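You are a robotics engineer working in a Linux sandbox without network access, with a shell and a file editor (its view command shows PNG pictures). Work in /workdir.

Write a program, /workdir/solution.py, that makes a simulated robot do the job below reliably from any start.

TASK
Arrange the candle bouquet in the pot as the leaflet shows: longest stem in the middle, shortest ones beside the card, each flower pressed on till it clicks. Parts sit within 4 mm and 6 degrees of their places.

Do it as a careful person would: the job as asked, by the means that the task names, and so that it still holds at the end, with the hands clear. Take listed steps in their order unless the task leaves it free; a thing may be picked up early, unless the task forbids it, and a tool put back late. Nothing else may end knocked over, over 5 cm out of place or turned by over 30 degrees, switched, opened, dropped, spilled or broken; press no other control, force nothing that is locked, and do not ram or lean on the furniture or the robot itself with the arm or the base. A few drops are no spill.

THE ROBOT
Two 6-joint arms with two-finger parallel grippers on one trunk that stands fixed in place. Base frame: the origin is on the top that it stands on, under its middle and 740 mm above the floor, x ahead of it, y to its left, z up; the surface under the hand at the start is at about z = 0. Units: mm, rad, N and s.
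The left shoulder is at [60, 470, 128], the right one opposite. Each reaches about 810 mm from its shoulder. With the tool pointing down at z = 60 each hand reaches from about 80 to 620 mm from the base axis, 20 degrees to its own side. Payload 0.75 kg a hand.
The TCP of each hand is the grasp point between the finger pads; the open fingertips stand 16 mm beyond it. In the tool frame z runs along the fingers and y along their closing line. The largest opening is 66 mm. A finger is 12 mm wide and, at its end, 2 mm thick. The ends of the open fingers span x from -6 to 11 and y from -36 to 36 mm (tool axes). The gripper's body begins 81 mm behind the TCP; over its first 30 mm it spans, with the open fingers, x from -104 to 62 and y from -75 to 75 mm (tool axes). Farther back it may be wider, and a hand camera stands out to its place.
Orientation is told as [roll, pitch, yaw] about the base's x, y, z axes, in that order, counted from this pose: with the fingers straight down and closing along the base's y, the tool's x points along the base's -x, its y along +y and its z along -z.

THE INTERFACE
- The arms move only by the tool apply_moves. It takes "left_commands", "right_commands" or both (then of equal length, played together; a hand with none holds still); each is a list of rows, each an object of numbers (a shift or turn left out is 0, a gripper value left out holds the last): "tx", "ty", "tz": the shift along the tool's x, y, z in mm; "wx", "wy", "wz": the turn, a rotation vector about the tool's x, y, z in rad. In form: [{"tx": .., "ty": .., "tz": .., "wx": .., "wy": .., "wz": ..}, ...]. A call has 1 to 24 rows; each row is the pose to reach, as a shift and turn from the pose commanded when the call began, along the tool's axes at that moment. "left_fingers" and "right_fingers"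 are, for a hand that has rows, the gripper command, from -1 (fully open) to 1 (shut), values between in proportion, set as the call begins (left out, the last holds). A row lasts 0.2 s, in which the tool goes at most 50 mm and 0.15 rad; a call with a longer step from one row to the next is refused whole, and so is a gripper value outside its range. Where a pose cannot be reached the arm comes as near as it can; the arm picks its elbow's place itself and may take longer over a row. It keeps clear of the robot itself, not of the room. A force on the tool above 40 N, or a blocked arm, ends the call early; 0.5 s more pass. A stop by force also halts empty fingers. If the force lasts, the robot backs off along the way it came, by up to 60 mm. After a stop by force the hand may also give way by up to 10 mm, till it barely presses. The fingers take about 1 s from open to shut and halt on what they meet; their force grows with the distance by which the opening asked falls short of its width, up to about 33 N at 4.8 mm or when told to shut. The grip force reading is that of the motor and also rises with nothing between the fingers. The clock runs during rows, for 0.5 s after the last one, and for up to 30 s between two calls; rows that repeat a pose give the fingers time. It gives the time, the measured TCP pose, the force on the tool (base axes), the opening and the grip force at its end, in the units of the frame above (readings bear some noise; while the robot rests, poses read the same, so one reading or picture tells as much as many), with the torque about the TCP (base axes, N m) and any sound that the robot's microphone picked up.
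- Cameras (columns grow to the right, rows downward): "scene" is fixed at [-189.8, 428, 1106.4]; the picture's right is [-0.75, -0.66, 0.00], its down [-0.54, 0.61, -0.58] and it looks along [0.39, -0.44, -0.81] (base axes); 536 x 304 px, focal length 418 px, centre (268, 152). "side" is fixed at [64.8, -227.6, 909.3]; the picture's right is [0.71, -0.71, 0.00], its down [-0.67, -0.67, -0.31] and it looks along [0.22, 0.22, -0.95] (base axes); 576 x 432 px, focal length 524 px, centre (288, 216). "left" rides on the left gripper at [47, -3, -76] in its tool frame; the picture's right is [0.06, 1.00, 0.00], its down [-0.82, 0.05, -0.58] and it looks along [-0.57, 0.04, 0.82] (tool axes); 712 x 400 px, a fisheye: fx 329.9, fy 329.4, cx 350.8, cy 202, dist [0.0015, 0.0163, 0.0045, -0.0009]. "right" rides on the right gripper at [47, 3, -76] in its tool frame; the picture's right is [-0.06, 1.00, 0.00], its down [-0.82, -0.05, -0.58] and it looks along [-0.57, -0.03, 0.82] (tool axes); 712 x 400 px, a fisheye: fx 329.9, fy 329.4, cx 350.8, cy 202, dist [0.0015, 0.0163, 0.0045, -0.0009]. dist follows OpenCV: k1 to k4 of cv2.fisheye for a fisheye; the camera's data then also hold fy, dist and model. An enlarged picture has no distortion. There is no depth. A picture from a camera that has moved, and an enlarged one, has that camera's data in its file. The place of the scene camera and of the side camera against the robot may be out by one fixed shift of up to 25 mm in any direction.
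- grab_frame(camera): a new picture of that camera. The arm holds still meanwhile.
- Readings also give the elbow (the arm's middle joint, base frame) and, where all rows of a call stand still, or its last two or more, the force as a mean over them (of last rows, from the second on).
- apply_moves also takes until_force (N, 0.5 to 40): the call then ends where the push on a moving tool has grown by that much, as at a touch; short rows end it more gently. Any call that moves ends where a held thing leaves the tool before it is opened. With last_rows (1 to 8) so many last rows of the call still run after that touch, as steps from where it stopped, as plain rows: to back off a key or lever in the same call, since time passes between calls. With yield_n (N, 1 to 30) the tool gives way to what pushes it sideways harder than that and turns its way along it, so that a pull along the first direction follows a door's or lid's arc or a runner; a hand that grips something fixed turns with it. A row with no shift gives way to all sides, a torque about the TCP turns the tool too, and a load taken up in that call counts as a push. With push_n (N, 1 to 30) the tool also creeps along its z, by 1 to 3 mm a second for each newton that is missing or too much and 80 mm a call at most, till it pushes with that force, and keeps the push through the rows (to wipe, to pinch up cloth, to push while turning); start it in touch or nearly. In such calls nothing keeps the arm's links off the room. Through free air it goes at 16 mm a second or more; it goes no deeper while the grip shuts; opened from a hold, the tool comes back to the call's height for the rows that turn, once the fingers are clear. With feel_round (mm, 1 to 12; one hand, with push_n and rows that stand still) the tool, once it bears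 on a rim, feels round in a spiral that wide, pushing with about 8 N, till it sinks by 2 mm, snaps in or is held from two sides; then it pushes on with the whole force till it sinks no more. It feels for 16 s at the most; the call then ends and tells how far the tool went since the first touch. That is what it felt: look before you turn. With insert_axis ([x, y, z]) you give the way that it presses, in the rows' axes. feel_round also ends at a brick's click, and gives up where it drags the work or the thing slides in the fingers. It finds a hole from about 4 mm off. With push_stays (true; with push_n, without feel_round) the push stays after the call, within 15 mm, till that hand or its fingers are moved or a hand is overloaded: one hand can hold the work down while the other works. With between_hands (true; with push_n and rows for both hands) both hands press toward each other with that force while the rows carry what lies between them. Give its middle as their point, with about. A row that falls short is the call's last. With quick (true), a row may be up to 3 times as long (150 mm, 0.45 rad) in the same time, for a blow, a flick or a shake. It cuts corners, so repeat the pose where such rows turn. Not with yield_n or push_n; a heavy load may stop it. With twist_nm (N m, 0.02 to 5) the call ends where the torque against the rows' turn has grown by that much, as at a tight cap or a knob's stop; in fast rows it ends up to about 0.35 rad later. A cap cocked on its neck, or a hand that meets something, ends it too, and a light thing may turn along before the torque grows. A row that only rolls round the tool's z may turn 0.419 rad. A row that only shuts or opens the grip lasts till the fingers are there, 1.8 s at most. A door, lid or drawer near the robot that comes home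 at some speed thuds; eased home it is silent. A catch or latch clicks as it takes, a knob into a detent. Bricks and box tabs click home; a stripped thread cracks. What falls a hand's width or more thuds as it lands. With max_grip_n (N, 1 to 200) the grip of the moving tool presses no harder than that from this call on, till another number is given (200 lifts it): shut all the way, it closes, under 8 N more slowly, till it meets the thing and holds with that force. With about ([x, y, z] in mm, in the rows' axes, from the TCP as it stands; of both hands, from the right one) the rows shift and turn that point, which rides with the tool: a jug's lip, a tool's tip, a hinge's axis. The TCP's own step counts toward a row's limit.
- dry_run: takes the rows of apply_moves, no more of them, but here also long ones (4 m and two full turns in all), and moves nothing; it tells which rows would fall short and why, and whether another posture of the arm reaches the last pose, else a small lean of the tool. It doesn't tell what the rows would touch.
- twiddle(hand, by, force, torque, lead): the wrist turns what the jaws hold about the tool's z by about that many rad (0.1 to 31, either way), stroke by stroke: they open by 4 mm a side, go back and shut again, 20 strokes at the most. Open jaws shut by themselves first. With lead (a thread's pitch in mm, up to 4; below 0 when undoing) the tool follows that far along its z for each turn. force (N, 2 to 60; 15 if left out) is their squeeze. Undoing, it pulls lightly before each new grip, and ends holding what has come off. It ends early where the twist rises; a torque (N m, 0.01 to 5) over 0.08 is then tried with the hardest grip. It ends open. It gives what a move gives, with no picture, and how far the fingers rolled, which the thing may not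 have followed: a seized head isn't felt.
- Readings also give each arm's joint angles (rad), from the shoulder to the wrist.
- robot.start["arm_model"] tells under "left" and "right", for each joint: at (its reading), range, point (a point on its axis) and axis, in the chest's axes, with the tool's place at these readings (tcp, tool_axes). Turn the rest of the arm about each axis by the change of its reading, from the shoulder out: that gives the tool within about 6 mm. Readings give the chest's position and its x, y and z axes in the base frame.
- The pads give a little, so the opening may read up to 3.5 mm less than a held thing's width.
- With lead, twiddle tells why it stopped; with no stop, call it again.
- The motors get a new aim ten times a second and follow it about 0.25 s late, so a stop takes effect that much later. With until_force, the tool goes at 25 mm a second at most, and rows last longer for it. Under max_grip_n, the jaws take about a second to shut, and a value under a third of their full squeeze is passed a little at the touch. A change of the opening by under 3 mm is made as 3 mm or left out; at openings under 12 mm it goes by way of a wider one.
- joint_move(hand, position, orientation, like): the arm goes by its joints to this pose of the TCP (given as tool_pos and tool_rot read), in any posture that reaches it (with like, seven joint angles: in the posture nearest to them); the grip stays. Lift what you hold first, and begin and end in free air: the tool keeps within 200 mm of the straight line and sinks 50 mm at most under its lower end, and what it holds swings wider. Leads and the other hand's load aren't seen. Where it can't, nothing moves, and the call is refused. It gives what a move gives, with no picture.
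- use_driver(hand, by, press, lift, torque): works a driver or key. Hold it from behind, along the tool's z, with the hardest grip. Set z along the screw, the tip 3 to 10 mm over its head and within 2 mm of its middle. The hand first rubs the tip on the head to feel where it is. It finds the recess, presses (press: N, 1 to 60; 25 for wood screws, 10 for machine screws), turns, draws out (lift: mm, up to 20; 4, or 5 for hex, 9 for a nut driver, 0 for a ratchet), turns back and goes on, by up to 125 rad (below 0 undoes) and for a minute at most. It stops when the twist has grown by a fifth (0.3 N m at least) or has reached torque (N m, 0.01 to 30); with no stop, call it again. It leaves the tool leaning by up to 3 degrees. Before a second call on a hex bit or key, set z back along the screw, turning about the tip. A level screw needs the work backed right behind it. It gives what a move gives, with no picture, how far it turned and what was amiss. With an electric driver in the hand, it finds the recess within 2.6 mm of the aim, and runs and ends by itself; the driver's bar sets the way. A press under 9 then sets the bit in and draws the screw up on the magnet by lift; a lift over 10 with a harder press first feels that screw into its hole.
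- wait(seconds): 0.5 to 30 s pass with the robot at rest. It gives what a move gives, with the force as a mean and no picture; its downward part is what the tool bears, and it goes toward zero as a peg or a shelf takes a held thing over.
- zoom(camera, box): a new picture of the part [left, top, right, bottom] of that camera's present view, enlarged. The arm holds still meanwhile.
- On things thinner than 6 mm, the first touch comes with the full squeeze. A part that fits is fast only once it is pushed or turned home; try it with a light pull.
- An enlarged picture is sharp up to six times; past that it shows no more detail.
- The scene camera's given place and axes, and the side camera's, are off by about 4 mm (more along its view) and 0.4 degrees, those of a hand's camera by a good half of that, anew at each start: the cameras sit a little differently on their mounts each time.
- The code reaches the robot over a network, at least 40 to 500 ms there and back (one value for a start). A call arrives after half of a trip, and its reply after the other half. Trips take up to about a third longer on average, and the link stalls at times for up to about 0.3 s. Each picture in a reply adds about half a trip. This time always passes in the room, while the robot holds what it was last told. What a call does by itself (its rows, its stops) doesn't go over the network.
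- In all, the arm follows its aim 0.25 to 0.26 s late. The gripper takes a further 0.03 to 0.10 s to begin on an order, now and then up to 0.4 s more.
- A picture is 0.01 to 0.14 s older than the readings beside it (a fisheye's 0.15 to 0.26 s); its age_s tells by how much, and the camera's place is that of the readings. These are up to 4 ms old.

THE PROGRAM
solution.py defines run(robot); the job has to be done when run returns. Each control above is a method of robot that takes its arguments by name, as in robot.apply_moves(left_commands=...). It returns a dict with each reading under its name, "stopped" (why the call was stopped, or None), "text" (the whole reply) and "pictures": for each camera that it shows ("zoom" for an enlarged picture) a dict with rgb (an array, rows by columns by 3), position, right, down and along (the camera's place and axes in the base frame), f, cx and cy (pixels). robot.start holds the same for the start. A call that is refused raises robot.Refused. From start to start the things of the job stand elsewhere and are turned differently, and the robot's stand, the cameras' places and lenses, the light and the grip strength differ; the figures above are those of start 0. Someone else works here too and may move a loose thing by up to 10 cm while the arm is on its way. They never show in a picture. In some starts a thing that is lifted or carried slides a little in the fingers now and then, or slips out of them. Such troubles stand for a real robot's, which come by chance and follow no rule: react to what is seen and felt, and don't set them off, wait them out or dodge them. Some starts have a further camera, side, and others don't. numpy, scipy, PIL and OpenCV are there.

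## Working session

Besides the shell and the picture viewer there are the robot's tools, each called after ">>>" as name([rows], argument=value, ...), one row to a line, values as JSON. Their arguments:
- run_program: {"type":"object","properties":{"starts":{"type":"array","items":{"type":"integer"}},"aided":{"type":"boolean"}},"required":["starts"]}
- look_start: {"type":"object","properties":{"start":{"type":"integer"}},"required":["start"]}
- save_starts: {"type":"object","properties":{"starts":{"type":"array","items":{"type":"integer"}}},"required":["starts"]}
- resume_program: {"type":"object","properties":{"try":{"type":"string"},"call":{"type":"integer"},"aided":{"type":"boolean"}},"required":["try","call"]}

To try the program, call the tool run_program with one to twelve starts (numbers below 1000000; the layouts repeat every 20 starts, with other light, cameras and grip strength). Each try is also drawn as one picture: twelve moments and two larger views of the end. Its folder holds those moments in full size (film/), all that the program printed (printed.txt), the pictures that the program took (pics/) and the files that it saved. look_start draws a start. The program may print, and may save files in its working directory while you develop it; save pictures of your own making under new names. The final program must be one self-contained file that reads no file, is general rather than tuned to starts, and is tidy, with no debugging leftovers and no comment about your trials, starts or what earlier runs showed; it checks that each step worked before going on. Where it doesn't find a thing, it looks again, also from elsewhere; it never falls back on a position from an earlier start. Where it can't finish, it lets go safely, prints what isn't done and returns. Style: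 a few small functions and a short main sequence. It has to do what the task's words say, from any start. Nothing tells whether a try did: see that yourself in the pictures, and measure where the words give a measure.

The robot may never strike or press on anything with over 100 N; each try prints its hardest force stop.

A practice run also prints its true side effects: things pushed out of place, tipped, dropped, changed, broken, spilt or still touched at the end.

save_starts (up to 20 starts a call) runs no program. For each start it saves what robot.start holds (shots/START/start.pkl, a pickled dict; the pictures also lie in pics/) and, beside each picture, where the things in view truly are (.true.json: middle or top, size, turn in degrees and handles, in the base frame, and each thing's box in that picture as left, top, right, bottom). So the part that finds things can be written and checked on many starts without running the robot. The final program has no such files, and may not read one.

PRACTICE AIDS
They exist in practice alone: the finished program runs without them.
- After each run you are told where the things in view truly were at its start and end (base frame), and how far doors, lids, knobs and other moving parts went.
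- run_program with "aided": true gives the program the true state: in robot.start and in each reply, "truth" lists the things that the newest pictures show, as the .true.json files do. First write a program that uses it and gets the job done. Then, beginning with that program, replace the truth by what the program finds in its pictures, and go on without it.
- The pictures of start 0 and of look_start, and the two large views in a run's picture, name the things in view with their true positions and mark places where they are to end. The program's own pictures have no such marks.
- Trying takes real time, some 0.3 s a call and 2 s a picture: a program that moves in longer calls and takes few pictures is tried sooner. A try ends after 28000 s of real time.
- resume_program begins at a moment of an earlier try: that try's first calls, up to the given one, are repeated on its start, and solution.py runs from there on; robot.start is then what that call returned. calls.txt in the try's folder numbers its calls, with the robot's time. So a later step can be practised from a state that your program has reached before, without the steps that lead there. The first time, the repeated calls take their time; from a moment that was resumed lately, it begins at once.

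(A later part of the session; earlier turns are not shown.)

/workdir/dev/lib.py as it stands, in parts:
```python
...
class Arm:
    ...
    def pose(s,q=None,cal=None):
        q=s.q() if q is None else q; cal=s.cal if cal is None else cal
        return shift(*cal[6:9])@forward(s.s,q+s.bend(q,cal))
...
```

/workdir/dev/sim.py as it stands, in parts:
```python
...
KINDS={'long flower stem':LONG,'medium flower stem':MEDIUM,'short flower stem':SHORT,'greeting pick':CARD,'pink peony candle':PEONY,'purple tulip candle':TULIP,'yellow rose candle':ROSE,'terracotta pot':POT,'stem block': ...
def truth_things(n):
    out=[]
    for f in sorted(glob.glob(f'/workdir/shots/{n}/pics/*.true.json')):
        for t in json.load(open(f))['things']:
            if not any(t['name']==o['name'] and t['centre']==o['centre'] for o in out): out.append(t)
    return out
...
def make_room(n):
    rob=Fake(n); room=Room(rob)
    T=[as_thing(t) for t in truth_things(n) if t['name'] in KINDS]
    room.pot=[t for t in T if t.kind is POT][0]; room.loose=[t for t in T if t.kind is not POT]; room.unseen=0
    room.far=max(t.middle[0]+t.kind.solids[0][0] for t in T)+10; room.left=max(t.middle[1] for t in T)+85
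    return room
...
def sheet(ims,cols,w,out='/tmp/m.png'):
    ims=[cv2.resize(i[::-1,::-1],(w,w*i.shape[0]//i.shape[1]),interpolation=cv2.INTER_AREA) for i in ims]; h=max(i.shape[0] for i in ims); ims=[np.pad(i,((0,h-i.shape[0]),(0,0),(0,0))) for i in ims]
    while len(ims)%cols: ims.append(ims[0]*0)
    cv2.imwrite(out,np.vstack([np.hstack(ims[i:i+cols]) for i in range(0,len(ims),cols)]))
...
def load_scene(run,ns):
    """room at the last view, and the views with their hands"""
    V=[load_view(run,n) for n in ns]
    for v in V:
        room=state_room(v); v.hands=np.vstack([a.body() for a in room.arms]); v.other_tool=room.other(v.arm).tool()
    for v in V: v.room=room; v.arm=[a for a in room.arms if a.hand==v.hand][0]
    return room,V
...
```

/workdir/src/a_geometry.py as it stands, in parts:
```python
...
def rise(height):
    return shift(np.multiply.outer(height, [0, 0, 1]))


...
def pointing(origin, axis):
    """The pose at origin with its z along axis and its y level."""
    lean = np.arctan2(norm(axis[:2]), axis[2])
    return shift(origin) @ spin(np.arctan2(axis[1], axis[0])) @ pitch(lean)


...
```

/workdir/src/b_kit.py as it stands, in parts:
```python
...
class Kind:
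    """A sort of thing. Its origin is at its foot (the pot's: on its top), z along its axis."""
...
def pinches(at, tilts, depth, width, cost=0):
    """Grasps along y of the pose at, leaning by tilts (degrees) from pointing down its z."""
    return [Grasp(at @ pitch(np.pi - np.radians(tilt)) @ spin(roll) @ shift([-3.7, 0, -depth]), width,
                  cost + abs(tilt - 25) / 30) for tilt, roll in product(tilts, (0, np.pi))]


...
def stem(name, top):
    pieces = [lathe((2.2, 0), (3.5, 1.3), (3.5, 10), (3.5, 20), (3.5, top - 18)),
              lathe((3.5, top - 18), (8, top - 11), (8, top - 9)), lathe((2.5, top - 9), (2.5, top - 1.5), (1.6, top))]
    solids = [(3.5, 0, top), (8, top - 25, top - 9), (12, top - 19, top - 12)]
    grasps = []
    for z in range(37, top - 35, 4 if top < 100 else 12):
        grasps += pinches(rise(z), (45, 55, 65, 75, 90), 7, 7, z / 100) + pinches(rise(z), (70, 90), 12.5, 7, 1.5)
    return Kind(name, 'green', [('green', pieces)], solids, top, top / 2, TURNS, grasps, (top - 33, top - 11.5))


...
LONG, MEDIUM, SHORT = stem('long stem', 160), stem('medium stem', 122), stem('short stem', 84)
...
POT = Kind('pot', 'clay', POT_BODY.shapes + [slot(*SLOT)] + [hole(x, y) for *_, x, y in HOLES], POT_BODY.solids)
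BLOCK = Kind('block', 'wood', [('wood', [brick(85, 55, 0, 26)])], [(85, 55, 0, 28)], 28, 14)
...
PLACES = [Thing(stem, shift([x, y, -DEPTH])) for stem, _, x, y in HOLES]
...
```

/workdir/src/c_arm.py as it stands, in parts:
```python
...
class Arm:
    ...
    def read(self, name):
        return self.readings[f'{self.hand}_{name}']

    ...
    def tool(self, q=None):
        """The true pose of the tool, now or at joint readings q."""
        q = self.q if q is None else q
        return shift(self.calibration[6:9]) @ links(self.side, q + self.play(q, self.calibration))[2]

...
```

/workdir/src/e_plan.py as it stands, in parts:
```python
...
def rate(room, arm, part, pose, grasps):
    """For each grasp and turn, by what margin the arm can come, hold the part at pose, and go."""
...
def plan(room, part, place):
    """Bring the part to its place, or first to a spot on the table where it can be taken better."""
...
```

```bash
cd /workdir && cat dev/rec.py dev/drop.py dev/sim.py dev/surveytest.py; ls runs | tail -40
```

```text
# ---- development only
import pickle, os, json, time, sys, traceback
np.set_printoptions(suppress=True,linewidth=200,precision=1)
LOG=open('log.txt','w')
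ROBOT=None; ROOM=None
def log(*a): print(f"{ROBOT.n:4d} {ROBOT.last['time_s']:6.0f}s",*a,file=LOG,flush=True)
class Rec:
    def __init__(s,robot): s.r=robot; s.start=robot.start; s.Refused=robot.Refused; s.n=0; s.truth=robot.start.get('truth'); s.last=robot.start; s.all={}
    def __getattr__(s,name):
        def f(**kw):
            s.n+=1; r=getattr(s.r,name)(**kw); s.truth=r.get('truth',s.truth)
            if 'time_s' in r: s.last=r
            if r.get('stopped') or r.get('heard'): log('  #',name,r.get('stopped'),r.get('heard'))
            if name in('grab_frame','zoom'):
                for p in r.get('pictures',{}).values(): s.rgb=p['rgb']
            return r
        return f
_init=View.__init__
def _view(s,room,arm,*a,**k):
    _init(s,room,arm,*a,**k); s.n=arm.robot.n; s.truth=arm.robot.truth
    os.makedirs('views',exist_ok=True); cv2.imwrite(f'views/{s.n:04d}.jpg',arm.robot.rgb[...,::-1],[cv2.IMWRITE_JPEG_QUALITY,97,cv2.IMWRITE_JPEG_SAMPLING_FACTOR,cv2.IMWRITE_JPEG_SAMPLING_FACTOR_444])
    pickle.dump(dict(hand=arm.hand,q=s.q,camera=s.camera,offset=s.offset,pose=s.pose,white=arm.white,truth=s.truth,tool=arm.tool(),cal=arm.calibration,
      state=dict(pot=ROOM.pot and ROOM.pot.pose,loose=[(t.kind.name,t.pose) for t in ROOM.loose],placed={PLACES.index(p):t.pose for p,t in ROOM.placed.items()},far=ROOM.far,left=ROOM.left,
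      arms={a.hand:dict(q=a.q,cal=a.calibration,mount=a.mount,gap=a.read('finger_gap'),width=a.width,load=a.load and (a.load.kind.name,a.load.pose)) for a in ROOM.arms})),open(f'views/{s.n:04d}.pkl','wb'))
View.__init__=_view
KINDS={'long flower stem':LONG,'medium flower stem':MEDIUM,'short flower stem':SHORT,'greeting pick':CARD,'pink peony candle':PEONY,'purple tulip candle':TULIP,'yellow rose candle':ROSE,'terracotta pot':POT,'stem block':BLOCK}
def true(kind,near):
    L=[t for t in ROBOT.truth or [] if KINDS.get(t['name']) is kind]
    if not L: return None
    t=min(L,key=lambda t:norm(np.array(t['centre'])-near)); return '(%d %d %d y%d t%d)'%(*t['centre'],t['yaw'],t['tilt'])
def true_off(place):
    T=ROBOT.truth or []; p=[t for t in T if KINDS.get(t['name']) is POT]; L=[t for t in T if KINDS.get(t['name']) is place.kind]
    if not(p and L): return ''
    P=shift([*p[0]['centre'][:2],75])@spin(np.radians(p[0]['yaw'])); g=(P@place.pose@rise(place.kind.length/2))[:3,3]
    t=min(L,key=lambda t:norm(t['centre']-g)); return 'true %.1f t%d'%(norm(t['centre']-g),t['tilt'])
def say(t):
    c=(t.pose@rise(t.kind.length/2))[:3,3]; a=t.pose[:3,2]; tilt=np.degrees(np.arccos(np.clip(a[2],-1,1)))
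    yaw=np.degrees(np.arctan2(a[1],a[0]) if tilt>30 else np.arctan2(t.pose[1,0],t.pose[0,0]))
    return '%s[%.1f %.1f %.1f y%.0f t%.1f]%s'%(t.kind.name[:5],*c,yaw,tilt,true(t.kind,c) or '')
def wrap(name,before=None,after=None,owner=None):
    f=getattr(owner,name) if owner else globals()[name]
    def g(*a,**k):
        if before: before(*a,**k)
        r=f(*a,**k)
        if after: after(r,*a,**k)
        return r
    setattr(owner,name,g) if owner else globals().__setitem__(name,g)
def _room(r,s,robot):
    global ROOM; ROOM=s
wrap('__init__',after=_room,owner=Room)
def caller(n=3): return sys._getframe(n).f_code.co_name
def _fit(r,thing,views,*a,**k):
    if caller() in('seize','find_again','check'): log('    fit',caller(),[v.n for v in views],say(Thing(thing.kind,r[0])),'m%.2f'%r[1],'d',untwist(inv(thing.pose)@r[0])*[1,1,1,57.3,57.3,57.3])
wrap('fit',after=_fit)
def _best(r,things,views,*a,**k):
    if caller() in('measure','refit','calibrate') or caller()=='find_placed' and r[1]>.1: log('    best',caller(),[v.n for v in views][-3:],say(r[0]),'m%.2f'%r[1],'d',untwist(inv(things[0].pose)@r[0].pose)*[1,1,1,57.3,57.3,57.3])
wrap('best_fit',after=_best)
wrap('find_pot',after=lambda r,room,views:log('pot',say(room.pot),[v.n for v in views]))
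wrap('find_parts',after=lambda r,room,views:log('parts',' '.join(say(t) for t in room.loose),'MISSING',[k.name for k in r]))
wrap('survey',before=lambda room:log('SURVEY'),after=lambda r,room:log('surveyed',say(room.pot),'far %.0f left %.0f'%(room.far,room.left),len(room.placed),'cpu %.0f'%time.process_time()))
wrap('plan',after=lambda m,room,part,place:log('PLAN',say(part),m.arm.hand,'merit %.1f tilt %.0f z %.0f w %.0f'%(m.merit,np.degrees(np.arccos(-m.grasp.tool[2,2])),m.grasp.tool[2,3],m.grasp.width),PLACES.index(place),'' if m.place else 'RELAY %s'%m.spot[:3,3]))
wrap('plan_turn',after=lambda r,room,f:log('PLAN TURN',f.__name__,'%.1f'%f(room),r[0].arm.hand,PLACES.index(r[0].place),'angle %.0f merit %.1f'%(np.degrees(r[1]),r[0].merit),say(room.pot),'->',say(pulled(room,r[0].place,r[1]).pot)))
wrap('slide',after=lambda r,s,tool,*a:caller()=='turn_pot' and log('    drag',s.tool()[:3,3]-tool[:3,3],s.read('force'),s.read('finger_gap')),owner=Arm)
wrap('take',after=lambda r,room,m:log('  took gap',m.arm.read('finger_gap'),m.arm.read('force')))
wrap('settle',after=lambda r,s,tool,*a,**k:log('    settle',s.tool()[:3,3]-tool[:3,3],s.read('force')),owner=Arm)
wrap('lower',after=lambda r,s,tool,*a,**k:log('    lower',s.tool()[:3,3]-tool[:3,3],s.read('force'),'gap',s.read('finger_gap')),owner=Arm)
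wrap('straighten',before=lambda room,f,lean:log('# STRAIGHTEN',f.kind.name,lean))
wrap('feel',after=lambda r,s:log('# FEEL',ROBOT.last['text'].split('time_s')[0][:200],s.tool()[:3,3]),owner=Arm)
wrap('creep',after=lambda r,s,tool:log('    creep',s.tool()[:3,3]-tool[:3,3],s.read('force')),owner=Arm)
wrap('measure',after=lambda r,*a:log('    corr %.1f'%r))
wrap('let_go',before=lambda arm:log('  let go',arm.hand,arm.read('force'),arm.read('finger_gap')))
wrap('check',after=lambda r,room,arm,place:log('CHECK',PLACES.index(place),'%.1f'%norm(r),r,true_off(place)))
wrap('__init__',after=lambda r,s,*a:None,owner=Arm)
def _trouble(s,*a): Exception.__init__(s,*a); isinstance(s,Refusal) and 'no way there' in a[0] or log('TROUBLE',*a,[f.name for f in traceback.extract_stack() if f.name not in('g','<module>','_trouble')][-5:])
Trouble.__init__=_trouble
_run=run
def run(robot):
    global ROBOT; ROBOT=Rec(robot)
    try: _run(ROBOT)
    except Exception: log(traceback.format_exc())
    log('END',len(ROOM.placed),'cpu %.0f'%time.process_time())
def restore(robot,run,n,start):
    """the room as it was at view n of an earlier try"""
    global ROBOT; d=pickle.load(open(f'/workdir/runs/{run}/views/{n:04d}.pkl','rb')); S=d['state']; ROBOT=Rec(robot); NAMES={k.name:k for k in KINDS.values()}
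    first=pickle.load(open(f'/workdir/shots/{start}/start.pkl','rb')); ROBOT.start=dict(robot.start,pictures=first['pictures'])
    room=Room(ROBOT); room.unseen=0; room.far,room.left=S['far'],S['left']; room.calibrated=True
    room.pot=Thing(POT,S['pot']); room.loose=[Thing(NAMES[n],p) for n,p in S['loose']]; room.placed={PLACES[i]:Thing(PLACES[i].kind,p) for i,p in S['placed'].items()}
    for a in room.arms:
        A=S['arms'][a.hand]; a.calibration,a.mount,a.width=A['cal'],A['mount'],A['width']; a.load=A['load'] and Thing(NAMES[A['load'][0]],A['load'][1]); a.opening=0 if a.load else A['gap']
        for f in sorted(glob.glob(f'/workdir/runs/{run}/views/*.pkl')):
            e=pickle.load(open(f,'rb'))
            if e['hand']==a.hand: a.white=e['white']; break
    return room
import glob

# ---- development only: let go of some parts on purpose
DROPS={}; TAKEN=[]
def _plan_drops(r,s,robot):
    R=np.random.default_rng(int(abs(robot.start['left_tool_pos'][0]*10+robot.start['right_tool_pos'][1]*1000)))
    for kind in (R.choice([LONG,MEDIUM,SHORT]),*R.choice([PEONY,TULIP,ROSE],2,replace=False),*[CARD]*int(R.random()<.6)): DROPS[kind]=R.choice(['lift','travel','over'],p=[.4,.4,.2])
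    log('# DROPS',{k.name:str(v) for k,v in DROPS.items()})
wrap('__init__',after=_plan_drops,owner=Room)
def _drop(arm,when):
    if arm.load and DROPS.get(arm.load.kind)==when:
        del DROPS[arm.load.kind]; log('# DROP',when,say(ROOM.held()[0])); arm.grip(min(arm.width+10,66)); arm.grip(0); arm.grip(0); raise Trouble('let go on purpose')
wrap('take',after=lambda r,room,m:_drop(m.arm,'lift'))
wrap('swing',after=lambda r,arm,*a:_drop(arm,'travel'),owner=Arm)
wrap('measure',before=lambda room,arm,place:_drop(arm,'over'))
import glob,json,pickle,time,sys
exec(''.join(open(f).read() for f in sorted(glob.glob('/workdir/src/*.py'))))
np.set_printoptions(suppress=True,linewidth=200,precision=1)
KINDS={'long flower stem':LONG,'medium flower stem':MEDIUM,'short flower stem':SHORT,'greeting pick':CARD,'pink peony candle':PEONY,'purple tulip candle':TULIP,'yellow rose candle':ROSE,'terracotta pot':POT,'stem block':BLOCK}
def truth_things(n):
    out=[]
    for f in sorted(glob.glob(f'/workdir/shots/{n}/pics/*.true.json')):
        for t in json.load(open(f))['things']:
            if not any(t['name']==o['name'] and t['centre']==o['centre'] for o in out): out.append(t)
    return out
def as_thing(t):
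    k=KINDS[t['name']]; c=np.array(t['centre']); y=np.radians(t['yaw'])
    if k is POT: return Thing(k,shift([c[0],c[1],75])@spin(y))
    if k is BLOCK: return Thing(k,shift([c[0],c[1],0])@spin(y+np.pi/2))
    if t['tilt']>45: return Thing(k,pointing(c,np.array([np.cos(y),np.sin(y),0]))@rise(-k.length/2))
    return Thing(k,shift(c)@spin(y)@rise(-k.length/2))
def make_room(n):
    rob=Fake(n); room=Room(rob)
    T=[as_thing(t) for t in truth_things(n) if t['name'] in KINDS]
    room.pot=[t for t in T if t.kind is POT][0]; room.loose=[t for t in T if t.kind is not POT]; room.unseen=0
    room.far=max(t.middle[0]+t.kind.solids[0][0] for t in T)+10; room.left=max(t.middle[1] for t in T)+85
    return room
def load_view(run,n):
    d=pickle.load(open(f'/workdir/runs/{run}/views/{n:04d}.pkl','rb')); v=View.__new__(View); v.__dict__.update(d); v.n=n
    v.rgb=cv2.imread(f'/workdir/runs/{run}/views/{n:04d}.'+('png' if run<'015' else 'jpg'))[...,::-1]; v.tone=(tones(v.rgb)-d['white']).astype(np.float32); return v
def overlay(v,kind,pose,reach=2,im=None):
    im=v.rgb[...,::-1].copy() if im is None else im; f=edges(v,pose,kind,reach); uv=v.project(f[:,:3]); sc=v.camera['f']/carry(inv(v.pose),f[:,:3])[:,2]
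    for p,r,s in zip(uv,f,sc):
        cv2.circle(im,tuple(np.round(p).astype(int)),2,(0,255,0) if np.isfinite(r[5]) else (255,0,0) if r[6] else (0,0,255),-1)
        if np.isfinite(r[5]): cv2.line(im,tuple(np.round(p).astype(int)),tuple(np.round(p+r[3:5]*r[5]*s).astype(int)),(0,255,255),1)
    return im
def sheet(ims,cols,w,out='/tmp/m.png'):
    ims=[cv2.resize(i[::-1,::-1],(w,w*i.shape[0]//i.shape[1]),interpolation=cv2.INTER_AREA) for i in ims]; h=max(i.shape[0] for i in ims); ims=[np.pad(i,((0,h-i.shape[0]),(0,0),(0,0))) for i in ims]
    while len(ims)%cols: ims.append(ims[0]*0)
    cv2.imwrite(out,np.vstack([np.hstack(ims[i:i+cols]) for i in range(0,len(ims),cols)]))
def true_thing(v,kind,near):
    L=[t for t in v.truth if KINDS.get(t['name']) is kind]
    return as_thing(min(L,key=lambda t:norm(np.array(t['centre'])-near))) if L else None

class Fake:
    class Refused(Exception): pass
    def __init__(s,n): s.start=pickle.load(open(f'/workdir/shots/{n}/start.pkl','rb')); s.r=dict(s.start); s.r['stopped']=None; s.moves=0; s.cmd={}
    def put(s,h,q):
        s.cmd[h]=q; q=q+SAG; T=links(SIDES[h],q)[2]; s.r=dict(s.r); s.r[h+'_tool_pos']=T[:3,3]; s.r[h+'_tool_rot']=Rotation.from_matrix(T[:3,:3]@DOWNWARD).as_euler('xyz'); s.r[h+'_joint angles']=np.insert(q,2,0); s.moves+=1; return s.r
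    def joint_move(s,hand,position,orientation,like): return s.put(hand,np.delete(like,2))
    def wait(s,seconds): return s.r
    def apply_moves(s,**kw):
        for h in SIDES:
            if h+'_commands' in kw:
                r=kw[h+'_commands'][-1]; q=s.cmd[h]; s.r=dict(s.r); s.r[h+'_finger_gap']=33*(1-kw[h+'_fingers'])
                return s.put(h,joints(SIDES[h],links(SIDES[h],q)[2]@twist([r[k] for k in('tx','ty','tz','wx','wy','wz')]),q))
def load_sweep(run,st,state='state2.pkl'):
    S=pickle.load(open(f'/workdir/runs/{run}/{state}','rb')); room=Room(Fake(st%20)); A={a.hand:a for a in room.arms}
    for h,a in A.items(): a.calibration=S['cal'][h]
    V=[load_view(run,n) for n in S['sweep']]
    for v in V:
        a=A[v.hand]; c=a.calibration; a.calibration=v.cal; fix=inv(a.eye(v.q)@v.offset)@v.pose; a.calibration=c   # the mount of that start
        v.pose=a.eye(v.q)@v.offset@fix
    room.pot=Thing(POT,S['pot']); return room,V
def plot_hulls(H,room):
    im=np.full((760,560+200,3),90,np.uint8); C=dict(green=(0,200,0),pink=(200,150,255),purple=(255,80,150),yellow=(0,220,255),wood=(60,110,160),white=(255,255,255))
    for c in ('wood','green','pink','purple','yellow','white'):
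        for x,y,z in H[c]: cv2.rectangle(im,(int(x)-1,int(380-y)-1),(int(x)+2,int(380-y)+2),C[c],-1); cv2.rectangle(im,(int(560+z)-1,int(380-y)-1),(int(560+z)+2,int(380-y)+2),C[c],-1)
    cv2.circle(im,(int(room.pot.pose[0,3]),int(380-room.pot.pose[1,3])),62,(0,80,255),1); return im
NAMES={k.name:k for k in KINDS.values()}
def state_room(v):
    S=v.state; room=Room(Fake(0)); room.unseen=0; room.far,room.left=S['far'],S['left']; room.calibrated=True
    room.pot=Thing(POT,S['pot']); room.loose=[Thing(NAMES[n],p) for n,p in S['loose']]; room.placed={PLACES[i]:Thing(PLACES[i].kind,p) for i,p in S['placed'].items()}
    for a in room.arms:
        A=S['arms'][a.hand]; a.calibration,a.mount,a.width=A['cal'],A['mount'],A['width']; a.load=A['load'] and Thing(NAMES[A['load'][0]],A['load'][1])
        a.command=A['q']-SAG; a.robot.r=dict(a.robot.r,**{a.hand+'_finger_gap':A['gap']}); room.readings.update(a.robot.put(a.hand,a.command))
        if a.hand==v.hand: v.arm=a
    return room
def numbers(run,a=0,b=9999): return [n for n in sorted(int(f[-8:-4]) for f in glob.glob(f'/workdir/runs/{run}/views/*.pkl')) if a<=n<=b]
def load_scene(run,ns):
    """room at the last view, and the views with their hands"""
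    V=[load_view(run,n) for n in ns]
    for v in V:
        room=state_room(v); v.hands=np.vstack([a.body() for a in room.arms]); v.other_tool=room.other(v.arm).tool()
    for v in V: v.room=room; v.arm=[a for a in room.arms if a.hand==v.hand][0]
    return room,V
def overlay(v,kind,pose,reach=2,im=None):
    im=v.rgb[...,::-1].copy() if im is None else im; f=edges(v,pose,kind,reach,others(v.room,Thing(kind,pose))); uv=v.project(f[:,:3]); sc=v.camera['f']/carry(inv(v.pose),f[:,:3])[:,2]
    for p,r,s in zip(uv,f,sc):
        cv2.circle(im,tuple(np.round(p).astype(int)),2,(0,255,0) if np.isfinite(r[5]) else (0,0,255),-1)
        if np.isfinite(r[5]): cv2.line(im,tuple(np.round(p).astype(int)),tuple(np.round(p+r[3:5]*r[5]*s).astype(int)),(0,255,255),1)
    return im
exec(open('/workdir/dev/sim.py').read())
import re
def sweeps(run):
    L=open(f'/workdir/runs/{run}/log.txt').read().split('\n'); out=[]; cur=None
    for l in L:
        m=re.search(r's pot pot.* (\[[\d, ]+\])$',l)
        if m: cur=eval(m[1])
        if ' surveyed ' in l and cur: out.append((cur,int(l.split()[0]))); cur=None
    return out
def load_survey(run,ns,end):
    room,_=load_scene(run,[numbers(run,end+1)[0] if numbers(run,end+1) else ns[-1]]); A={a.hand:a for a in room.arms}
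    _,V=load_scene(run,ns)
    for v in V: v.arm=A[v.hand]; v.room=room; v.place()
    return room,V
if __name__=='__main__':
  for run in sys.argv[1:]:
    S=sweeps(run)
    for ns,end in S[:5]:
        room,V=load_survey(run,ns,end); T=[]
        for v in V: T+=[t for t in v.truth or [] if t['name'] in KINDS and not any(o['name']==t['name'] and norm(np.subtract(o['centre'],t['centre']))<5 for o in T)]
        miss=find_parts(room,V); out=[]
        for t in room.loose:
            c=(t.pose@rise(t.kind.length/2))[:3,3]; e=min([norm(c-o['centre']) for o in T if KINDS[o['name']] is t.kind]+[99])
            m=best_fit([t],V,[5,4,.04,.1],t.kind.centre,shake=1,reaches=(6,5))[1]; out.append('%s%.0f/%.0f'%(t.kind.name[0],e,m*100))
        print(run,ns[0],len(V),*out,'MISS' if miss else '',*[k.name for k in miss],flush=True)
013_start3
014_start0
014_start11
014_start15
014_start18
014_start4
014_start7
015_start0
015_start10
015_start3
015_start5
016_start0
017_start0
017_start10
017_start3
017_start5
018_start10
019_start15
020_start11
020_start15
020_start18
020_start4
021_start11
022_start22
022_start24
022_start27
022_start35
022_start38
023_start26
023_start28
023_start31
023_start33
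023_start39
023_start55
024_start41
024_start49
024_start52
024_start54
024_start56
024_start57
```

```bash
cd /workdir && cat > /tmp/lay.py <<'E'
exec(open('/workdir/dev/sim.py').read())
for n in range(20):
    T=[t for t in truth_things(n) if t['name'] in KINDS]
    print(n,' '.join('%s(%d,%d%s)'%(KINDS[t['name']].name[:3],t['centre'][0],t['centre'][1],',y%d'%t['yaw'] if KINDS[t['name']] in(POT,BLOCK) else ',L' if t['tilt']>45 else '') for t in T if KINDS[t['name']] not in (LONG,MEDIUM,SHORT) or t['tilt']>45))
E
python /tmp/lay.py; for r in 41 49 52 54 56 57; do echo == $r; ./lg 024_start$r | grep -E "DROP|TROUBLE|#|MISS" | head -14; done
```

```text
0 pot(368,-29,y-88) gre(287,122) peo(404,-167) tul(331,-144) tul(317,-242,L) ros(262,-60) ros(158,-53) blo(347,152,y-89)
1 pot(315,-18,y-176) gre(181,171) peo(464,-58) tul(402,-134,L) tul(336,-150,L) ros(152,-79) ros(287,-253) blo(247,179,y-107)
2 pot(368,17,y-88) gre(276,164) peo(433,-97) tul(321,-122,L) tul(359,-191,L) ros(172,-59) ros(324,-257) blo(334,197,y-86)
3 pot(355,-20,y-87) gre(197,98) peo(359,-159) tul(227,-81,L) tul(261,-229,L) ros(157,-96) ros(71,-99) blo(243,146,y-69)
4 pot(393,26,y-2) gre(215,158) peo(363,-189) tul(230,17,L) tul(302,-117,L) ros(224,-137) ros(40,-100) blo(272,191,y-85)
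5 pot(385,36,y-87) gre(264,182) peo(475,-108) tul(383,-79,L) tul(295,-217,L) ros(391,-152) ros(160,-56) blo(329,195,y-105)
6 pot(297,-27,y-97) gre(297,142) peo(430,-152) tul(353,-179,L) tul(269,-164,L) ros(93,-88) ros(107,-148) blo(362,154,y-105)
7 pot(345,-12,y-87) gre(308,128) peo(387,-156) tul(211,-109) tul(373,-233,L) ros(147,-121) ros(175,-202) blo(366,161,y-86)
8 pot(278,66,y-99) gre(331,200) peo(376,-60) tul(273,-51,L) tul(321,-154,L) ros(153,53) ros(122,-108) blo(391,229,y-90)
9 pot(335,64,y-130) gre(308,213) peo(417,-71) tul(331,-77,L) tul(259,-179,L) ros(173,69) ros(61,-76) blo(360,254,y-77)
10 pot(320,39,y-88) gre(280,162) peo(427,-95) tul(302,-107) tul(240,-149,L) ros(227,-80) ros(159,-118) blo(335,199,y-81)
11 pot(307,71,y75) gre(235,197) peo(412,-53) tul(320,-68) tul(238,-161,L) ros(205,-59) ros(124,-105) blo(285,240,y-74)
12 pot(338,74,y-95) gre(278,243) peo(311,-98) tul(155,41,L) tul(291,-207,L) ros(225,77) ros(146,-119) blo(338,270,y-91)
13 pot(293,-82,y-85) gre(254,33) peo(402,-177) tul(253,-222) tul(410,-306,L) ros(177,-148) ros(158,-261) blo(309,70,y-81)
14 pot(328,-31,y-74) gre(216,121) peo(409,-165) tul(210,-76,L) tul(282,-156,L) ros(140,-129) ros(282,-286) blo(280,139,y-99)
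15 pot(448,10,y97) gre(186,12) peo(480,-142) tul(396,-118) tul(354,-208,L) ros(272,-152) ros(169,-232) blo(243,46,y-84)
16 pot(379,-23,y-78) gre(201,98) peo(425,-172) tul(215,-35) tul(306,-147,L) ros(214,-96) ros(108,-156) blo(252,140,y-76)
17 pot(337,21,y-71) gre(312,153) peo(487,-42) tul(219,-27) tul(395,-209,L) ros(300,-97) ros(270,-266) blo(368,187,y-84)
18 pot(389,21,y-2) gre(352,133) peo(409,-107) tul(332,-138,L) tul(394,-210,L) ros(236,-92) ros(309,-222) blo(412,161,y-90)
19 pot(310,-22,y-76) gre(330,102) peo(444,-76) tul(273,-172) tul(421,-214,L) ros(184,-129) ros(323,-270) blo(384,140,y-80)
== 41
0 # DROPS {'long stem': 'lift', 'peony': 'lift', 'tulip': 'over', 'greeting pick': 'over'}
146 # DROP lift long [312.5 190.3 129.2 y4 t2.2](314 190 131 y-107 t2)
149 TROUBLE let go on purpose ['attempt', 'arrange', 'work', '<lambda>', '_drop']
199 TROUBLE the long stem is not in the hand as it was ['arrange', 'work', 'deliver', 'line_up', 'measure']
247 TROUBLE the long stem is not in the hand as it was ['arrange', 'work', 'deliver', 'line_up', 'measure']
385 # FEEL [316. -26.9 190.3]
385 TROUBLE the long stem does not go into its hole ['attempt', 'arrange', 'work', 'deliver', 'set_in']
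460 # FEEL [317.6 -29.8 158.7]
460 TROUBLE the long stem does not go into its hole ['attempt', 'arrange', 'work', 'deliver', 'set_in']
531 # FEEL [320. -29.8 155.5]
531 TROUBLE the long stem does not go into its hole ['attempt', 'arrange', 'work', 'deliver', 'set_in']
562 TROUBLE no free way for the left arm ['arrange', 'survey', 'sweep', 'turn_to', 'travel']
608 # apply_moves stopped in row 9 (right hand): the force on the tool passed its limit at 44 N (the readings are from after the s
608 TROUBLE stopped in row 9 (right hand): the force on the tool passed its limit at 44 N (the readings are from after the stop); 
== 49
0 # DROPS {'long stem': 'lift', 'peony': 'over', 'rose': 'lift', 'greeting pick': 'travel'}
92 TROUBLE the pot is not where it was ['attempt', 'arrange', 'survey', 'calibrate']
239 # DROP lift long [415.5 296.0 128.7 y125 t1.0](412 297 131 y-77 t2)
242 TROUBLE let go on purpose ['attempt', 'arrange', 'work', '<lambda>', '_drop']
254 TROUBLE no free way for the right arm ['arrange', 'survey', 'sweep', 'turn_to', 'travel']
279 MISSING ['block']
318 MISSING ['block', 'greeting pick']
555 # apply_moves stopped in row 1 (left hand): the force on the tool passed its limit at 42 N (the readings are from after the st
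555 TROUBLE stopped in row 1 (left hand): the force on the tool passed its limit at 42 N (the readings are from after the stop); t
794 # DROP over peony[392.5 32.4 249.5 y-132 t0.7](394 35 250 y-162 t1)
797 TROUBLE let go on purpose ['work', 'deliver', 'line_up', '<lambda>', '_drop']
912 # apply_moves None snap
1008 # apply_moves None snap
1107 # apply_moves None snap
== 52
0 # DROPS {'medium stem': 'travel', 'tulip': 'lift', 'peony': 'over', 'greeting pick': 'lift'}
81 MISSING ['medium stem']
123 TROUBLE the pot is not where it was ['attempt', 'arrange', 'survey', 'calibrate']
351 # DROP travel mediu[387.9 173.5 411.2 y-112 t9.0](388 177 410 y53 t10)
352 # apply_moves None thud, thud
354 TROUBLE let go on purpose ['hover', 'approach', 'travel', '<lambda>', '_drop']
356 TROUBLE out of reach ['attempt', 'back_out', 'let_go', 'slide', 'reach']
483 TROUBLE the medium stem cannot be brought to its place ['attempt', 'arrange', 'work']
532 TROUBLE the medium stem cannot be brought to its place ['attempt', 'arrange', 'work']
571 MISSING ['medium stem']
619 TROUBLE the medium stem cannot be brought to its place ['attempt', 'arrange', 'work']
669 TROUBLE the medium stem cannot be brought to its place ['attempt', 'arrange', 'work']
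718 TROUBLE the medium stem cannot be brought to its place ['attempt', 'arrange', 'work']
767 TROUBLE the medium stem cannot be brought to its place ['attempt', 'arrange', 'work']
== 54
0 # DROPS {'short stem': 'over', 'tulip': 'lift', 'peony': 'lift', 'greeting pick': 'lift'}
372 # DROP over short[323.4 -72.9 149.0 y-74 t0.9](318 -73 150 y23 t1)
375 TROUBLE let go on purpose ['work', 'deliver', 'line_up', '<lambda>', '_drop']
505 TROUBLE the short stem cannot be brought to its place ['attempt', 'arrange', 'work']
556 TROUBLE the short stem cannot be brought to its place ['attempt', 'arrange', 'work']
605 TROUBLE the short stem cannot be brought to its place ['attempt', 'arrange', 'work']
655 TROUBLE the short stem cannot be brought to its place ['attempt', 'arrange', 'work']
705 TROUBLE the short stem cannot be brought to its place ['attempt', 'arrange', 'work']
755 TROUBLE the short stem cannot be brought to its place ['attempt', 'arrange', 'work']
804 TROUBLE the short stem cannot be brought to its place ['attempt', 'arrange', 'work']
== 56
0 # DROPS {'long stem': 'lift', 'rose': 'lift', 'peony': 'lift'}
151 # DROP lift long [305.7 184.5 128.9 y134 t1.2](303 184 130 y-76 t2)
154 TROUBLE let go on purpose ['attempt', 'arrange', 'work', '<lambda>', '_drop']
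201 TROUBLE the long stem is not in the hand as it was ['arrange', 'work', 'deliver', 'line_up', 'measure']
251 # joint_move stopped (left hand): the held thing left the tool; the commanded pose is now the measured one thud
251 TROUBLE stopped (left hand): the held thing left the tool; the commanded pose is now the measured one ['hover', 'approach', 't
294 MISSING ['long stem']
344 TROUBLE the long stem cannot be brought to its place ['attempt', 'arrange', 'work']
383 MISSING ['long stem']
432 TROUBLE the long stem cannot be brought to its place ['attempt', 'arrange', 'work']
481 TROUBLE the long stem cannot be brought to its place ['attempt', 'arrange', 'work']
521 MISSING ['long stem']
570 TROUBLE the long stem cannot be brought to its place ['attempt', 'arrange', 'work']
== 57
0 # DROPS {'medium stem': 'travel', 'peony': 'travel', 'tulip': 'lift', 'greeting pick': 'lift'}
224 # DROP travel mediu[434.9 71.0 236.3 y-60 t25.1](437 66 239 y-73 t25)
227 TROUBLE let go on purpose ['hover', 'approach', 'travel', '<lambda>', '_drop']
631 TROUBLE the peony cannot be brought to its place ['attempt', 'arrange', 'work']
685 TROUBLE the peony cannot be brought to its place ['attempt', 'arrange', 'work']
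756 # DROP travel peony[467.8 -119.1 236.9 y-76 t0.5](468 -121 236 y-152 t0)
757 # apply_moves None thud
759 TROUBLE let go on purpose ['hover', 'approach', 'travel', '<lambda>', '_drop']
817 TROUBLE the peony cannot be brought to its place ['attempt', 'arrange', 'work']
861 TROUBLE the tulip is not where it was ['attempt', 'arrange', 'work', 'inspect', 'watch']
971 # apply_moves None snap
1027 # DROP lift tulip[215.4 -24.1 65.3 y-2 t0.5](218 -26 65 y-63 t0)
1030 TROUBLE let go on purpose ['attempt', 'arrange', 'work', '<lambda>', '_drop']
1152 # apply_moves None snap
```

View /workdir/start0/pics/000_scene.png

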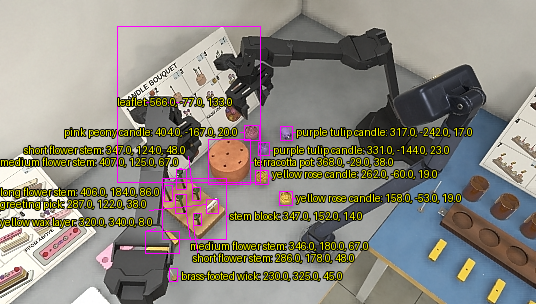

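```bash
cd /workdir && ./lg 024_start56 150 345 | cut -c1-200; echo; ./lg 024_start41 146 250
```

```text
151 took gap 5.8 [-0.3, -0.6, -4.2]
151 # DROP lift long [305.7 184.5 128.9 y134 t1.2](303 184 130 y-76 t2)
154 TROUBLE let go on purpose ['attempt', 'arrange', 'work', '<lambda>', '_drop']
154 SURVEY
193 pot pot[382.9 -22.6 75.0 y-78 t0.0](379 -23 38 y-78 t0) [159, 162, 165, 168, 171, 174, 177, 180, 183, 186, 189, 192]
193 parts block[254.7 143.6 10.6 y-166 t2.1] rose[110.8 -157.2 19.4 y0 t0.1](108 -156 19 y-176 t0) rose[216.2 -97.8 17.7 y-145 t89.8](214 -96 19 y-96 t0) tulip[305.7 -143
193 surveyed pot[382.9 -22.6 75.0 y-78 t0.0](379 -23 38 y-78 t0) far 462 left 269 0 cpu 27
201 measure [197, 201] long [390.4 -22.6 188.8 y-79 t1.1](395 -10 152 y107 t17) m0.04 d [ 2.9 -0.2 -0.3 -1.5 -0.1 -0.1]
201 measure [197, 201] long [397.9 -17.0 190.4 y-79 t13.5](395 -10 152 y107 t17) m0.26 d [-20.3 11.9 3.6 1.1 13.9 -0.2]
201 TROUBLE the long stem is not in the hand as it was ['arrange', 'work', 'deliver', 'line_up', 'measure']
201 SURVEY
241 pot pot[382.3 -21.6 75.0 y-78 t0.0](379 -23 38 y-78 t0) [206, 210, 213, 216, 219, 222, 225, 228, 231, 234, 237, 240]
241 parts block[253.8 143.6 11.2 y-166 t2.0] tulip[308.3 -147.3 17.2 y-59 t89.6](306 -147 17 y130 t90) rose[215.9 -97.8 18.3 y-143 t89.6](214 -96 19 y-96 t0) rose[111.5 -
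241 surveyed pot[382.3 -21.6 75.0 y-78 t0.0](379 -23 38 y-78 t0) far 462 left 269 0 cpu 36
249 measure [245, 249] long [392.5 -12.3 188.7 y-79 t8.6](395 -9 152 y103 t18) m0.20 d [-14.5 16.8 2.6 6.7 5.6 -1. ]
249 measure [245, 249] long [398.0 -17.9 183.3 y-79 t16.7](395 -9 152 y103 t18) m0.35 d [-23.4 13.6 -0.3 1.3 16.9 -0.1]
249 corr 30.2
251 # joint_move stopped (left hand): the held thing left the tool; the commanded pose is now the measured one thud
251 TROUBLE stopped (left hand): the held thing left the tool; the commanded pose is now the measured one ['hover', 'approach', 'travel', 'swing', 'call']
251 let go left [-3.3, 10.9, -2.1] 0.0
254 SURVEY
294 pot pot[383.3 -22.5 75.0 y-78 t0.0](379 -23 38 y-78 t0) [259, 262, 265, 268, 271, 274, 278, 281, 284, 287, 290, 293]
294 parts block[255.2 140.9 13.9 y-165 t0.6] tulip[309.3 -147.2 16.1 y-60 t89.6](306 -147 17 y130 t90) rose[218.0 -96.6 18.9 y3 t0.5](214 -96 19 y-96 t0) rose[114.0 -156.
333 parts block[255.2 140.8 13.8 y-166 t1.2] rose[217.7 -96.7 19.4 y3 t0.2](214 -96 19 y-96 t0) rose[112.4 -158.8 17.2 y-68 t89.1](108 -156 19 y-176 t0) tulip[309.4 -147.
333 surveyed pot[383.3 -22.5 75.0 y-78 t0.0](379 -23 38 y-78 t0) far 470 left 269 0 cpu 60
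338 refit [336] long [457.5 -24.5 6.0 y-112 t87.4](454 -25 6 y158 t88) m0.82 d [-0.2 -0.8 -0.6 -0.8 0.8 0.2]
344 refit [336, 342] long [457.4 -24.6 5.9 y-112 t87.4](454 -25 6 y158 t88) m0.68 d [-0.1 -0.9 -0.5 -0.8 0.7 0.1]
344 PLAN long [457.4 -24.6 7.0 y-112 t87.4](454 -25 6 y158 t88) right merit -14.7 tilt 45 z 93 w 7 0 
344 TROUBLE the long stem cannot be brought to its place ['run', 'run', 'attempt', 'arrange', 'work']
344 SURVEY

146 took gap 5.9 [0.8, -0.6, -5.8]
146 # DROP lift long [312.5 190.3 129.2 y4 t2.2](314 190 131 y-107 t2)
149 TROUBLE let go on purpose ['attempt', 'arrange', 'work', '<lambda>', '_drop']
149 SURVEY
190 pot pot[315.2 -17.0 75.0 y-176 t0.0](315 -18 38 y-176 t0) [154, 157, 160, 163, 167, 170, 174, 177, 180, 183, 186, 189]
190 find_placed [183, 186, 189] greet[310.7 30.8 77.0 y-176 t0.2](182 171 38 y-106 t0) m0.11 d [ 0.8 -1.9 -0. 0.1 0.1 0.1]
190 parts block[246.5 185.8 11.1 y164 t1.3] rose[287.2 -251.1 20.8 y-0 t0.3](287 -253 19 y110 t0) rose[151.7 -78.7 18.3 y2 t0.2](152 -79 19 y161 t0) tulip[335.8 -149.6 18
190 surveyed pot[315.2 -17.0 75.0 y-176 t0.0](315 -18 38 y-176 t0) far 578 left 311 0 cpu 28
199 measure [195, 199] long [308.9 -24.1 190.7 y-176 t1.1](323 1 152 y-111 t18) m0.02 d [-0.2 -0.1 -0. 0. -0.1 -0. ]
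199 measure [195, 199] long [308.9 -24.0 190.7 y-176 t1.3](323 1 152 y-111 t18) m0.03 d [ 0.4 0.2 -0. 0.3 -0.6 0. ]
199 TROUBLE the long stem is not in the hand as it was ['arrange', 'work', 'deliver', 'line_up', 'measure']
199 SURVEY
239 pot pot[315.6 -17.0 75.0 y-176 t0.0](315 -18 38 y-176 t0) [204, 208, 211, 214, 217, 220, 223, 226, 229, 232, 235, 238]
239 find_placed [232, 235, 238] greet[311.1 30.6 77.8 y-176 t0.2](182 171 38 y-106 t0) m0.12 d [ 0.8 -1.7 0.8 0.2 0.1 0.1]
239 parts block[246.6 186.1 10.9 y164 t1.4] tulip[335.7 -149.2 17.6 y145 t89.3](336 -151 17 y-34 t90) rose[152.4 -78.4 18.9 y1 t0.4](152 -79 19 y161 t0) rose[287.7 -251.9
239 surveyed pot[315.6 -17.0 75.0 y-176 t0.0](315 -18 38 y-176 t0) far 578 left 311 0 cpu 38
247 measure [243, 247] long [313.8 -12.2 180.4 y-175 t6.0](335 11 145 y-111 t23) m0.12 d [ 9.4 -10.8 0.1 -3.2 -5.3 0. ]
247 measure [243, 247] long [322.3 -6.2 187.3 y-176 t11.5](335 11 145 y-111 t23) m0.23 d [ -9.2 -26.8 7.9 -10.9 1.6 0. ]
247 TROUBLE the long stem is not in the hand as it was ['arrange', 'work', 'deliver', 'line_up', 'measure']
247 SURVEY
```

```bash
cd /workdir && cp -r src old/src_f && python - <<'E'
import re
def sub(f,a,b):
    s=open(f).read(); assert s.count(a)==1,(f,a,s.count(a)); open(f,'w').write(s.replace(a,b))
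sub('src/b_kit.py',"""    return Kind(name, 'green',""","""    for z in 5, 20, top - 4:        # only for a stem that has fallen close beside something
        grasps += pinches(rise(z), range(30, 151, 30), 12.5, 7, 6)
    return Kind(name, 'green',""")
E
for r in 52 54 56 57; do ./lg 024_start$r 0 9999 | grep -B3 "cannot be brought" | grep -E "PLAN|refit" | cut -c1-150 | head -6; done
```

```text
478 refit [476] mediu[432.2 134.3 3.7 y81 t87.5](433 140 6 y-9 t88) m0.72 d [ 4.2 -0.2 0. -0.4 -2.3 1.4]
483 refit [476, 481] mediu[431.8 135.3 4.7 y81 t87.1](433 140 6 y-9 t88) m0.80 d [ 3.6 0.7 1. -0. -2.7 -1.8]
483 PLAN mediu[431.8 135.3 6.5 y81 t87.1](433 140 6 y-9 t88) left merit -15.8 tilt 45 z 93 w 7 2 
527 refit [525] mediu[433.0 136.0 7.4 y80 t86.0](433 140 6 y-9 t88) m0.85 d [10.3 -0.6 1.4 0.2 -7. 1.4]
532 refit [525, 530] mediu[432.1 135.5 5.6 y81 t87.1](433 140 6 y-9 t88) m0.79 d [11. 0.1 0.8 0.2 -5.9 -2.4]
532 PLAN mediu[432.1 135.5 6.5 y81 t87.1](433 140 6 y-9 t88) left merit -15.3 tilt 75 z 42 w 7 2 
500 refit [498] short[396.6 -145.1 4.6 y-167 t86.3](391 -145 6 y-79 t86) m0.93 d [ 0.6 -0.7 2.3 -0.3 0.1 0.2]
505 refit [498, 503] short[396.8 -144.6 5.1 y-167 t86.5](391 -145 6 y-79 t86) m0.93 d [-0. -1.1 2. -0.3 0.3 -0.9]
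505 PLAN short[396.8 -144.6 6.1 y-167 t86.5](391 -145 6 y-79 t86) right merit -14.4 tilt 45 z 53 w 7 4 
550 refit [548] short[396.2 -145.0 3.9 y-167 t85.4](391 -145 6 y-79 t86) m0.98 d [-0.8 -2.5 1.8 -1.8 3.2 0.7]
556 refit [548, 554] short[396.7 -144.5 5.3 y-167 t86.4](391 -145 6 y-79 t86) m0.96 d [-2.9 -2.8 1.4 -1.6 4.1 1. ]
556 PLAN short[396.7 -144.5 6.0 y-167 t86.4](391 -145 6 y-79 t86) left merit -14.1 tilt 45 z 53 w 7 4 
338 refit [336] long [457.5 -24.5 6.0 y-112 t87.4](454 -25 6 y158 t88) m0.82 d [-0.2 -0.8 -0.6 -0.8 0.8 0.2]
344 refit [336, 342] long [457.4 -24.6 5.9 y-112 t87.4](454 -25 6 y158 t88) m0.68 d [-0.1 -0.9 -0.5 -0.8 0.7 0.1]
344 PLAN long [457.4 -24.6 7.0 y-112 t87.4](454 -25 6 y158 t88) right merit -14.7 tilt 45 z 93 w 7 0 
426 refit [424] long [457.8 -24.1 4.6 y-112 t87.9](454 -25 6 y158 t88) m0.80 d [ 2.7 0.9 -0.1 0.3 -0.5 1.7]
432 refit [424, 430] long [457.4 -24.4 5.4 y-112 t87.7](454 -25 6 y158 t88) m0.68 d [ 2.2 0.5 0.3 0.3 -0.8 0.1]
432 PLAN long [457.4 -24.4 6.7 y-112 t87.7](454 -25 6 y158 t88) right merit -14.6 tilt 45 z 75 w 7 0 
628 refit [620, 626] peony[446.8 315.6 6.5 y-2 t112.1](487 -42 20 y-152 t0) m0.53 d [-19.9 2. 18.8 1.7 112.1 -1.7]
631 refit [620, 626, 631] peony[449.2 315.4 5.0 y28 t89.9](487 -42 20 y-152 t0) m0.38 d [ 2.4 -9.3 4.5 -27.6 -0.1 0. ]
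631 PLAN peony[449.2 315.4 23.3 y28 t89.9](487 -42 20 y-152 t0) left merit -15.1 tilt 30 z 22 w 47 5 
681 refit [673, 679] peony[454.2 321.5 7.6 y113 t82.9](487 -42 20 y-152 t0) m0.39 d [ 12.4 -12.1 10.9 -80.1 51.2 89.1]
685 refit [673, 679, 685] peony[449.7 322.4 8.0 y53 t90.3](487 -42 20 y-152 t0) m0.39 d [ -0.8 -12.5 -0.1 -52.7 0.3 0. ]
685 PLAN peony[449.7 322.4 23.3 y53 t90.3](487 -42 20 y-152 t0) left merit -13.8 tilt 10 z 24 w 47 5 
```

```bash
cd /workdir && cat > /tmp/resc.py <<'E'
exec(open('/workdir/dev/sim.py').read())
ims=[]
for run,n,kind,c,yaw,t,pl in (('024_start52',481,MEDIUM,(431.8,135.3,6.5),81,87.1,2),('024_start54',503,SHORT,(396.8,-144.6,6.1),-167,86.5,4),('024_start56',342,LONG,(457.4,-24.6,7),-112,87.4,0)):
    room,V=load_scene(run,[n]); ims.append(V[0].rgb[...,::-1])
    part=min([p for p in room.loose if p.kind is kind],key=lambda p:norm(p.middle-c))
    y,t=np.radians([yaw,t]); part.pose=pointing(np.array(c),np.array([np.cos(y)*np.sin(t),np.sin(y)*np.sin(t),np.cos(t)]))@rise(-kind.length/2)
    print(run,room.far,room.left,room.pot.pose[:3,3])
    for arm in room.arms:
        r=rate(room,arm,part,part.pose,kind.grasps).max(1); o=np.argsort(-r)[:4]
        print(arm.hand,[(round(r[i],1),round(kind.grasps[i].tool[2,3]),round(np.degrees(np.arccos(-kind.grasps[i].tool[2,2]))),round(kind.grasps[i].cost,1)) for i in o])
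    t0=time.time(); m=plan(room,part,PLACES[pl]); print(m.merit,m.arm.hand,m.grasp.tool[2,3],m.spot is not None,time.time()-t0)
sheet(ims,3,400)
E
python /tmp/resc.py
```

```text
024_start52 445.87708880565066 382.4167126147347 [363.6 132.9  75. ]
left [(np.float64(-1.1), 57, 45, 1.2), (np.float64(-1.1), 69, 90, 2.9), (np.float64(-1.2), 33, 30, 6.2), (np.float64(-1.2), 78, 75, 2.4)]
right [(np.float64(0.7), -4, 120, 9.2), (np.float64(-1.0), 2, 120, 9.2), (np.float64(-1.6), -4, 150, 10.2), (np.float64(-1.8), 11, 120, 9.2)]
-14.648762262564688 left 56.566042558696054 False 9.461680889129639
024_start54 451.0997429863772 261.4784371639764 [333.4 -30.4  75. ]
left [(np.float64(-1.0), 14, 30, 6.2), (np.float64(-1.0), 9, 90, 8.2), (np.float64(-1.3), 46, 75, 2.1), (np.float64(-1.3), 44, 55, 1.4)]
right [(np.float64(5.4), 89, 60, 7.2), (np.float64(5.2), 84, 90, 8.2), (np.float64(4.9), 83, 60, 7.2), (np.float64(4.8), 76, 90, 8.2)]
-1.7597672149427899 right 89.45429399400243 False 7.81441330909729
024_start56 470.45061110449325 269.33850167000236 [383.3 -22.5  75. ]
left [(np.float64(-1.0), 117, 70, 3.0), (np.float64(-1.0), 77, 90, 3.7), (np.float64(-1.0), 152, 90, 8.2), (np.float64(-1.1), 29, 60, 7.2)]
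right [(np.float64(5.4), 159, 60, 7.2), (np.float64(2.2), 165, 60, 7.2), (np.float64(-1.0), 37, 65, 1.7), (np.float64(-1.0), 57, 45, 1.2)]
-1.7752912772707514 right 159.04570600599757 False 18.691099405288696
```

View /tmp/m.png

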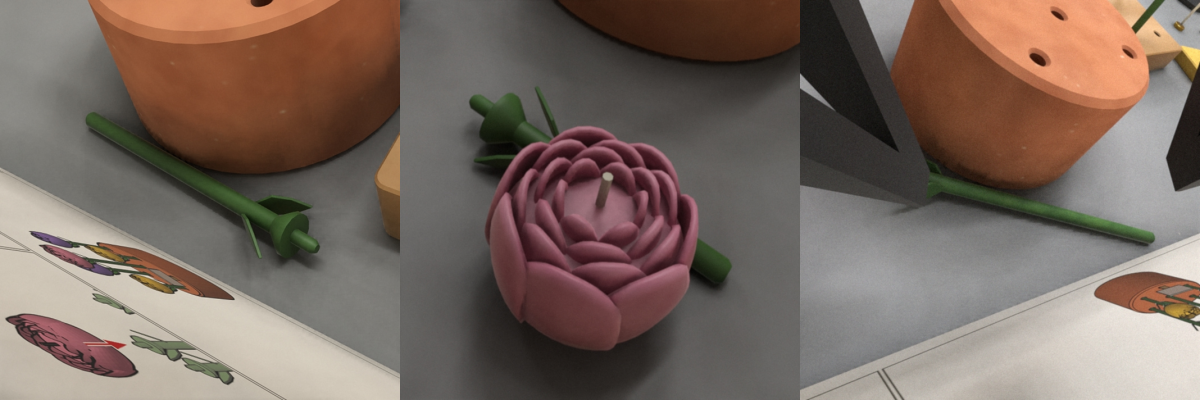

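```bash
cd /workdir && cat > /tmp/leaf.py <<'E'
exec(open('/workdir/dev/sim.py').read())
for n in range(20):
    T=truth_things(n); room=make_room(n)
    L=[t for t in T if t['name']=='leaflet']
    print(n,'far %.0f'%max(room.far,440),'pot x %.0f'%room.pot.pose[0,3],[(np.round(t['centre']).tolist(),np.round(t['size']).tolist(),round(t['yaw']),round(t['tilt'])) for t in L][:1])
E
python /tmp/leaf.py
```

```text
0 far 442 pot x 368 [([566.0, -77.0, 133.0], [420.0, 193.0, 265.0], -88, 0)]
1 far 497 pot x 315 []
2 far 466 pot x 368 []
3 far 440 pot x 355 [([602.0, -126.0, 133.0], [420.0, 193.0, 265.0], -90, 0)]
4 far 465 pot x 393 []
5 far 508 pot x 385 [([644.0, 20.0, 133.0], [420.0, 193.0, 265.0], -90, 0)]
6 far 463 pot x 297 [([588.0, -14.0, 133.0], [420.0, 193.0, 265.0], -87, 0)]
7 far 461 pot x 345 []
8 far 486 pot x 278 []
9 far 455 pot x 335 [([587.0, 100.0, 133.0], [420.0, 193.0, 265.0], -90, 0)]
10 far 460 pot x 320 [([586.0, 32.0, 133.0], [420.0, 193.0, 265.0], -90, 0)]
11 far 445 pot x 307 []
12 far 440 pot x 338 []
13 far 440 pot x 293 [([579.0, 39.0, 133.0], [420.0, 193.0, 265.0], -86, 0)]
14 far 442 pot x 328 [([595.0, -26.0, 133.0], [420.0, 193.0, 265.0], -88, 0)]
15 far 520 pot x 448 [([644.0, 43.0, 133.0], [420.0, 193.0, 265.0], -92, 0)]
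16 far 458 pot x 379 []
17 far 520 pot x 337 [([641.0, 13.0, 133.0], [420.0, 193.0, 265.0], -89, 0)]
18 far 507 pot x 389 [([623.0, 85.0, 133.0], [420.0, 193.0, 265.0], -94, 0)]
19 far 479 pot x 310 []
```

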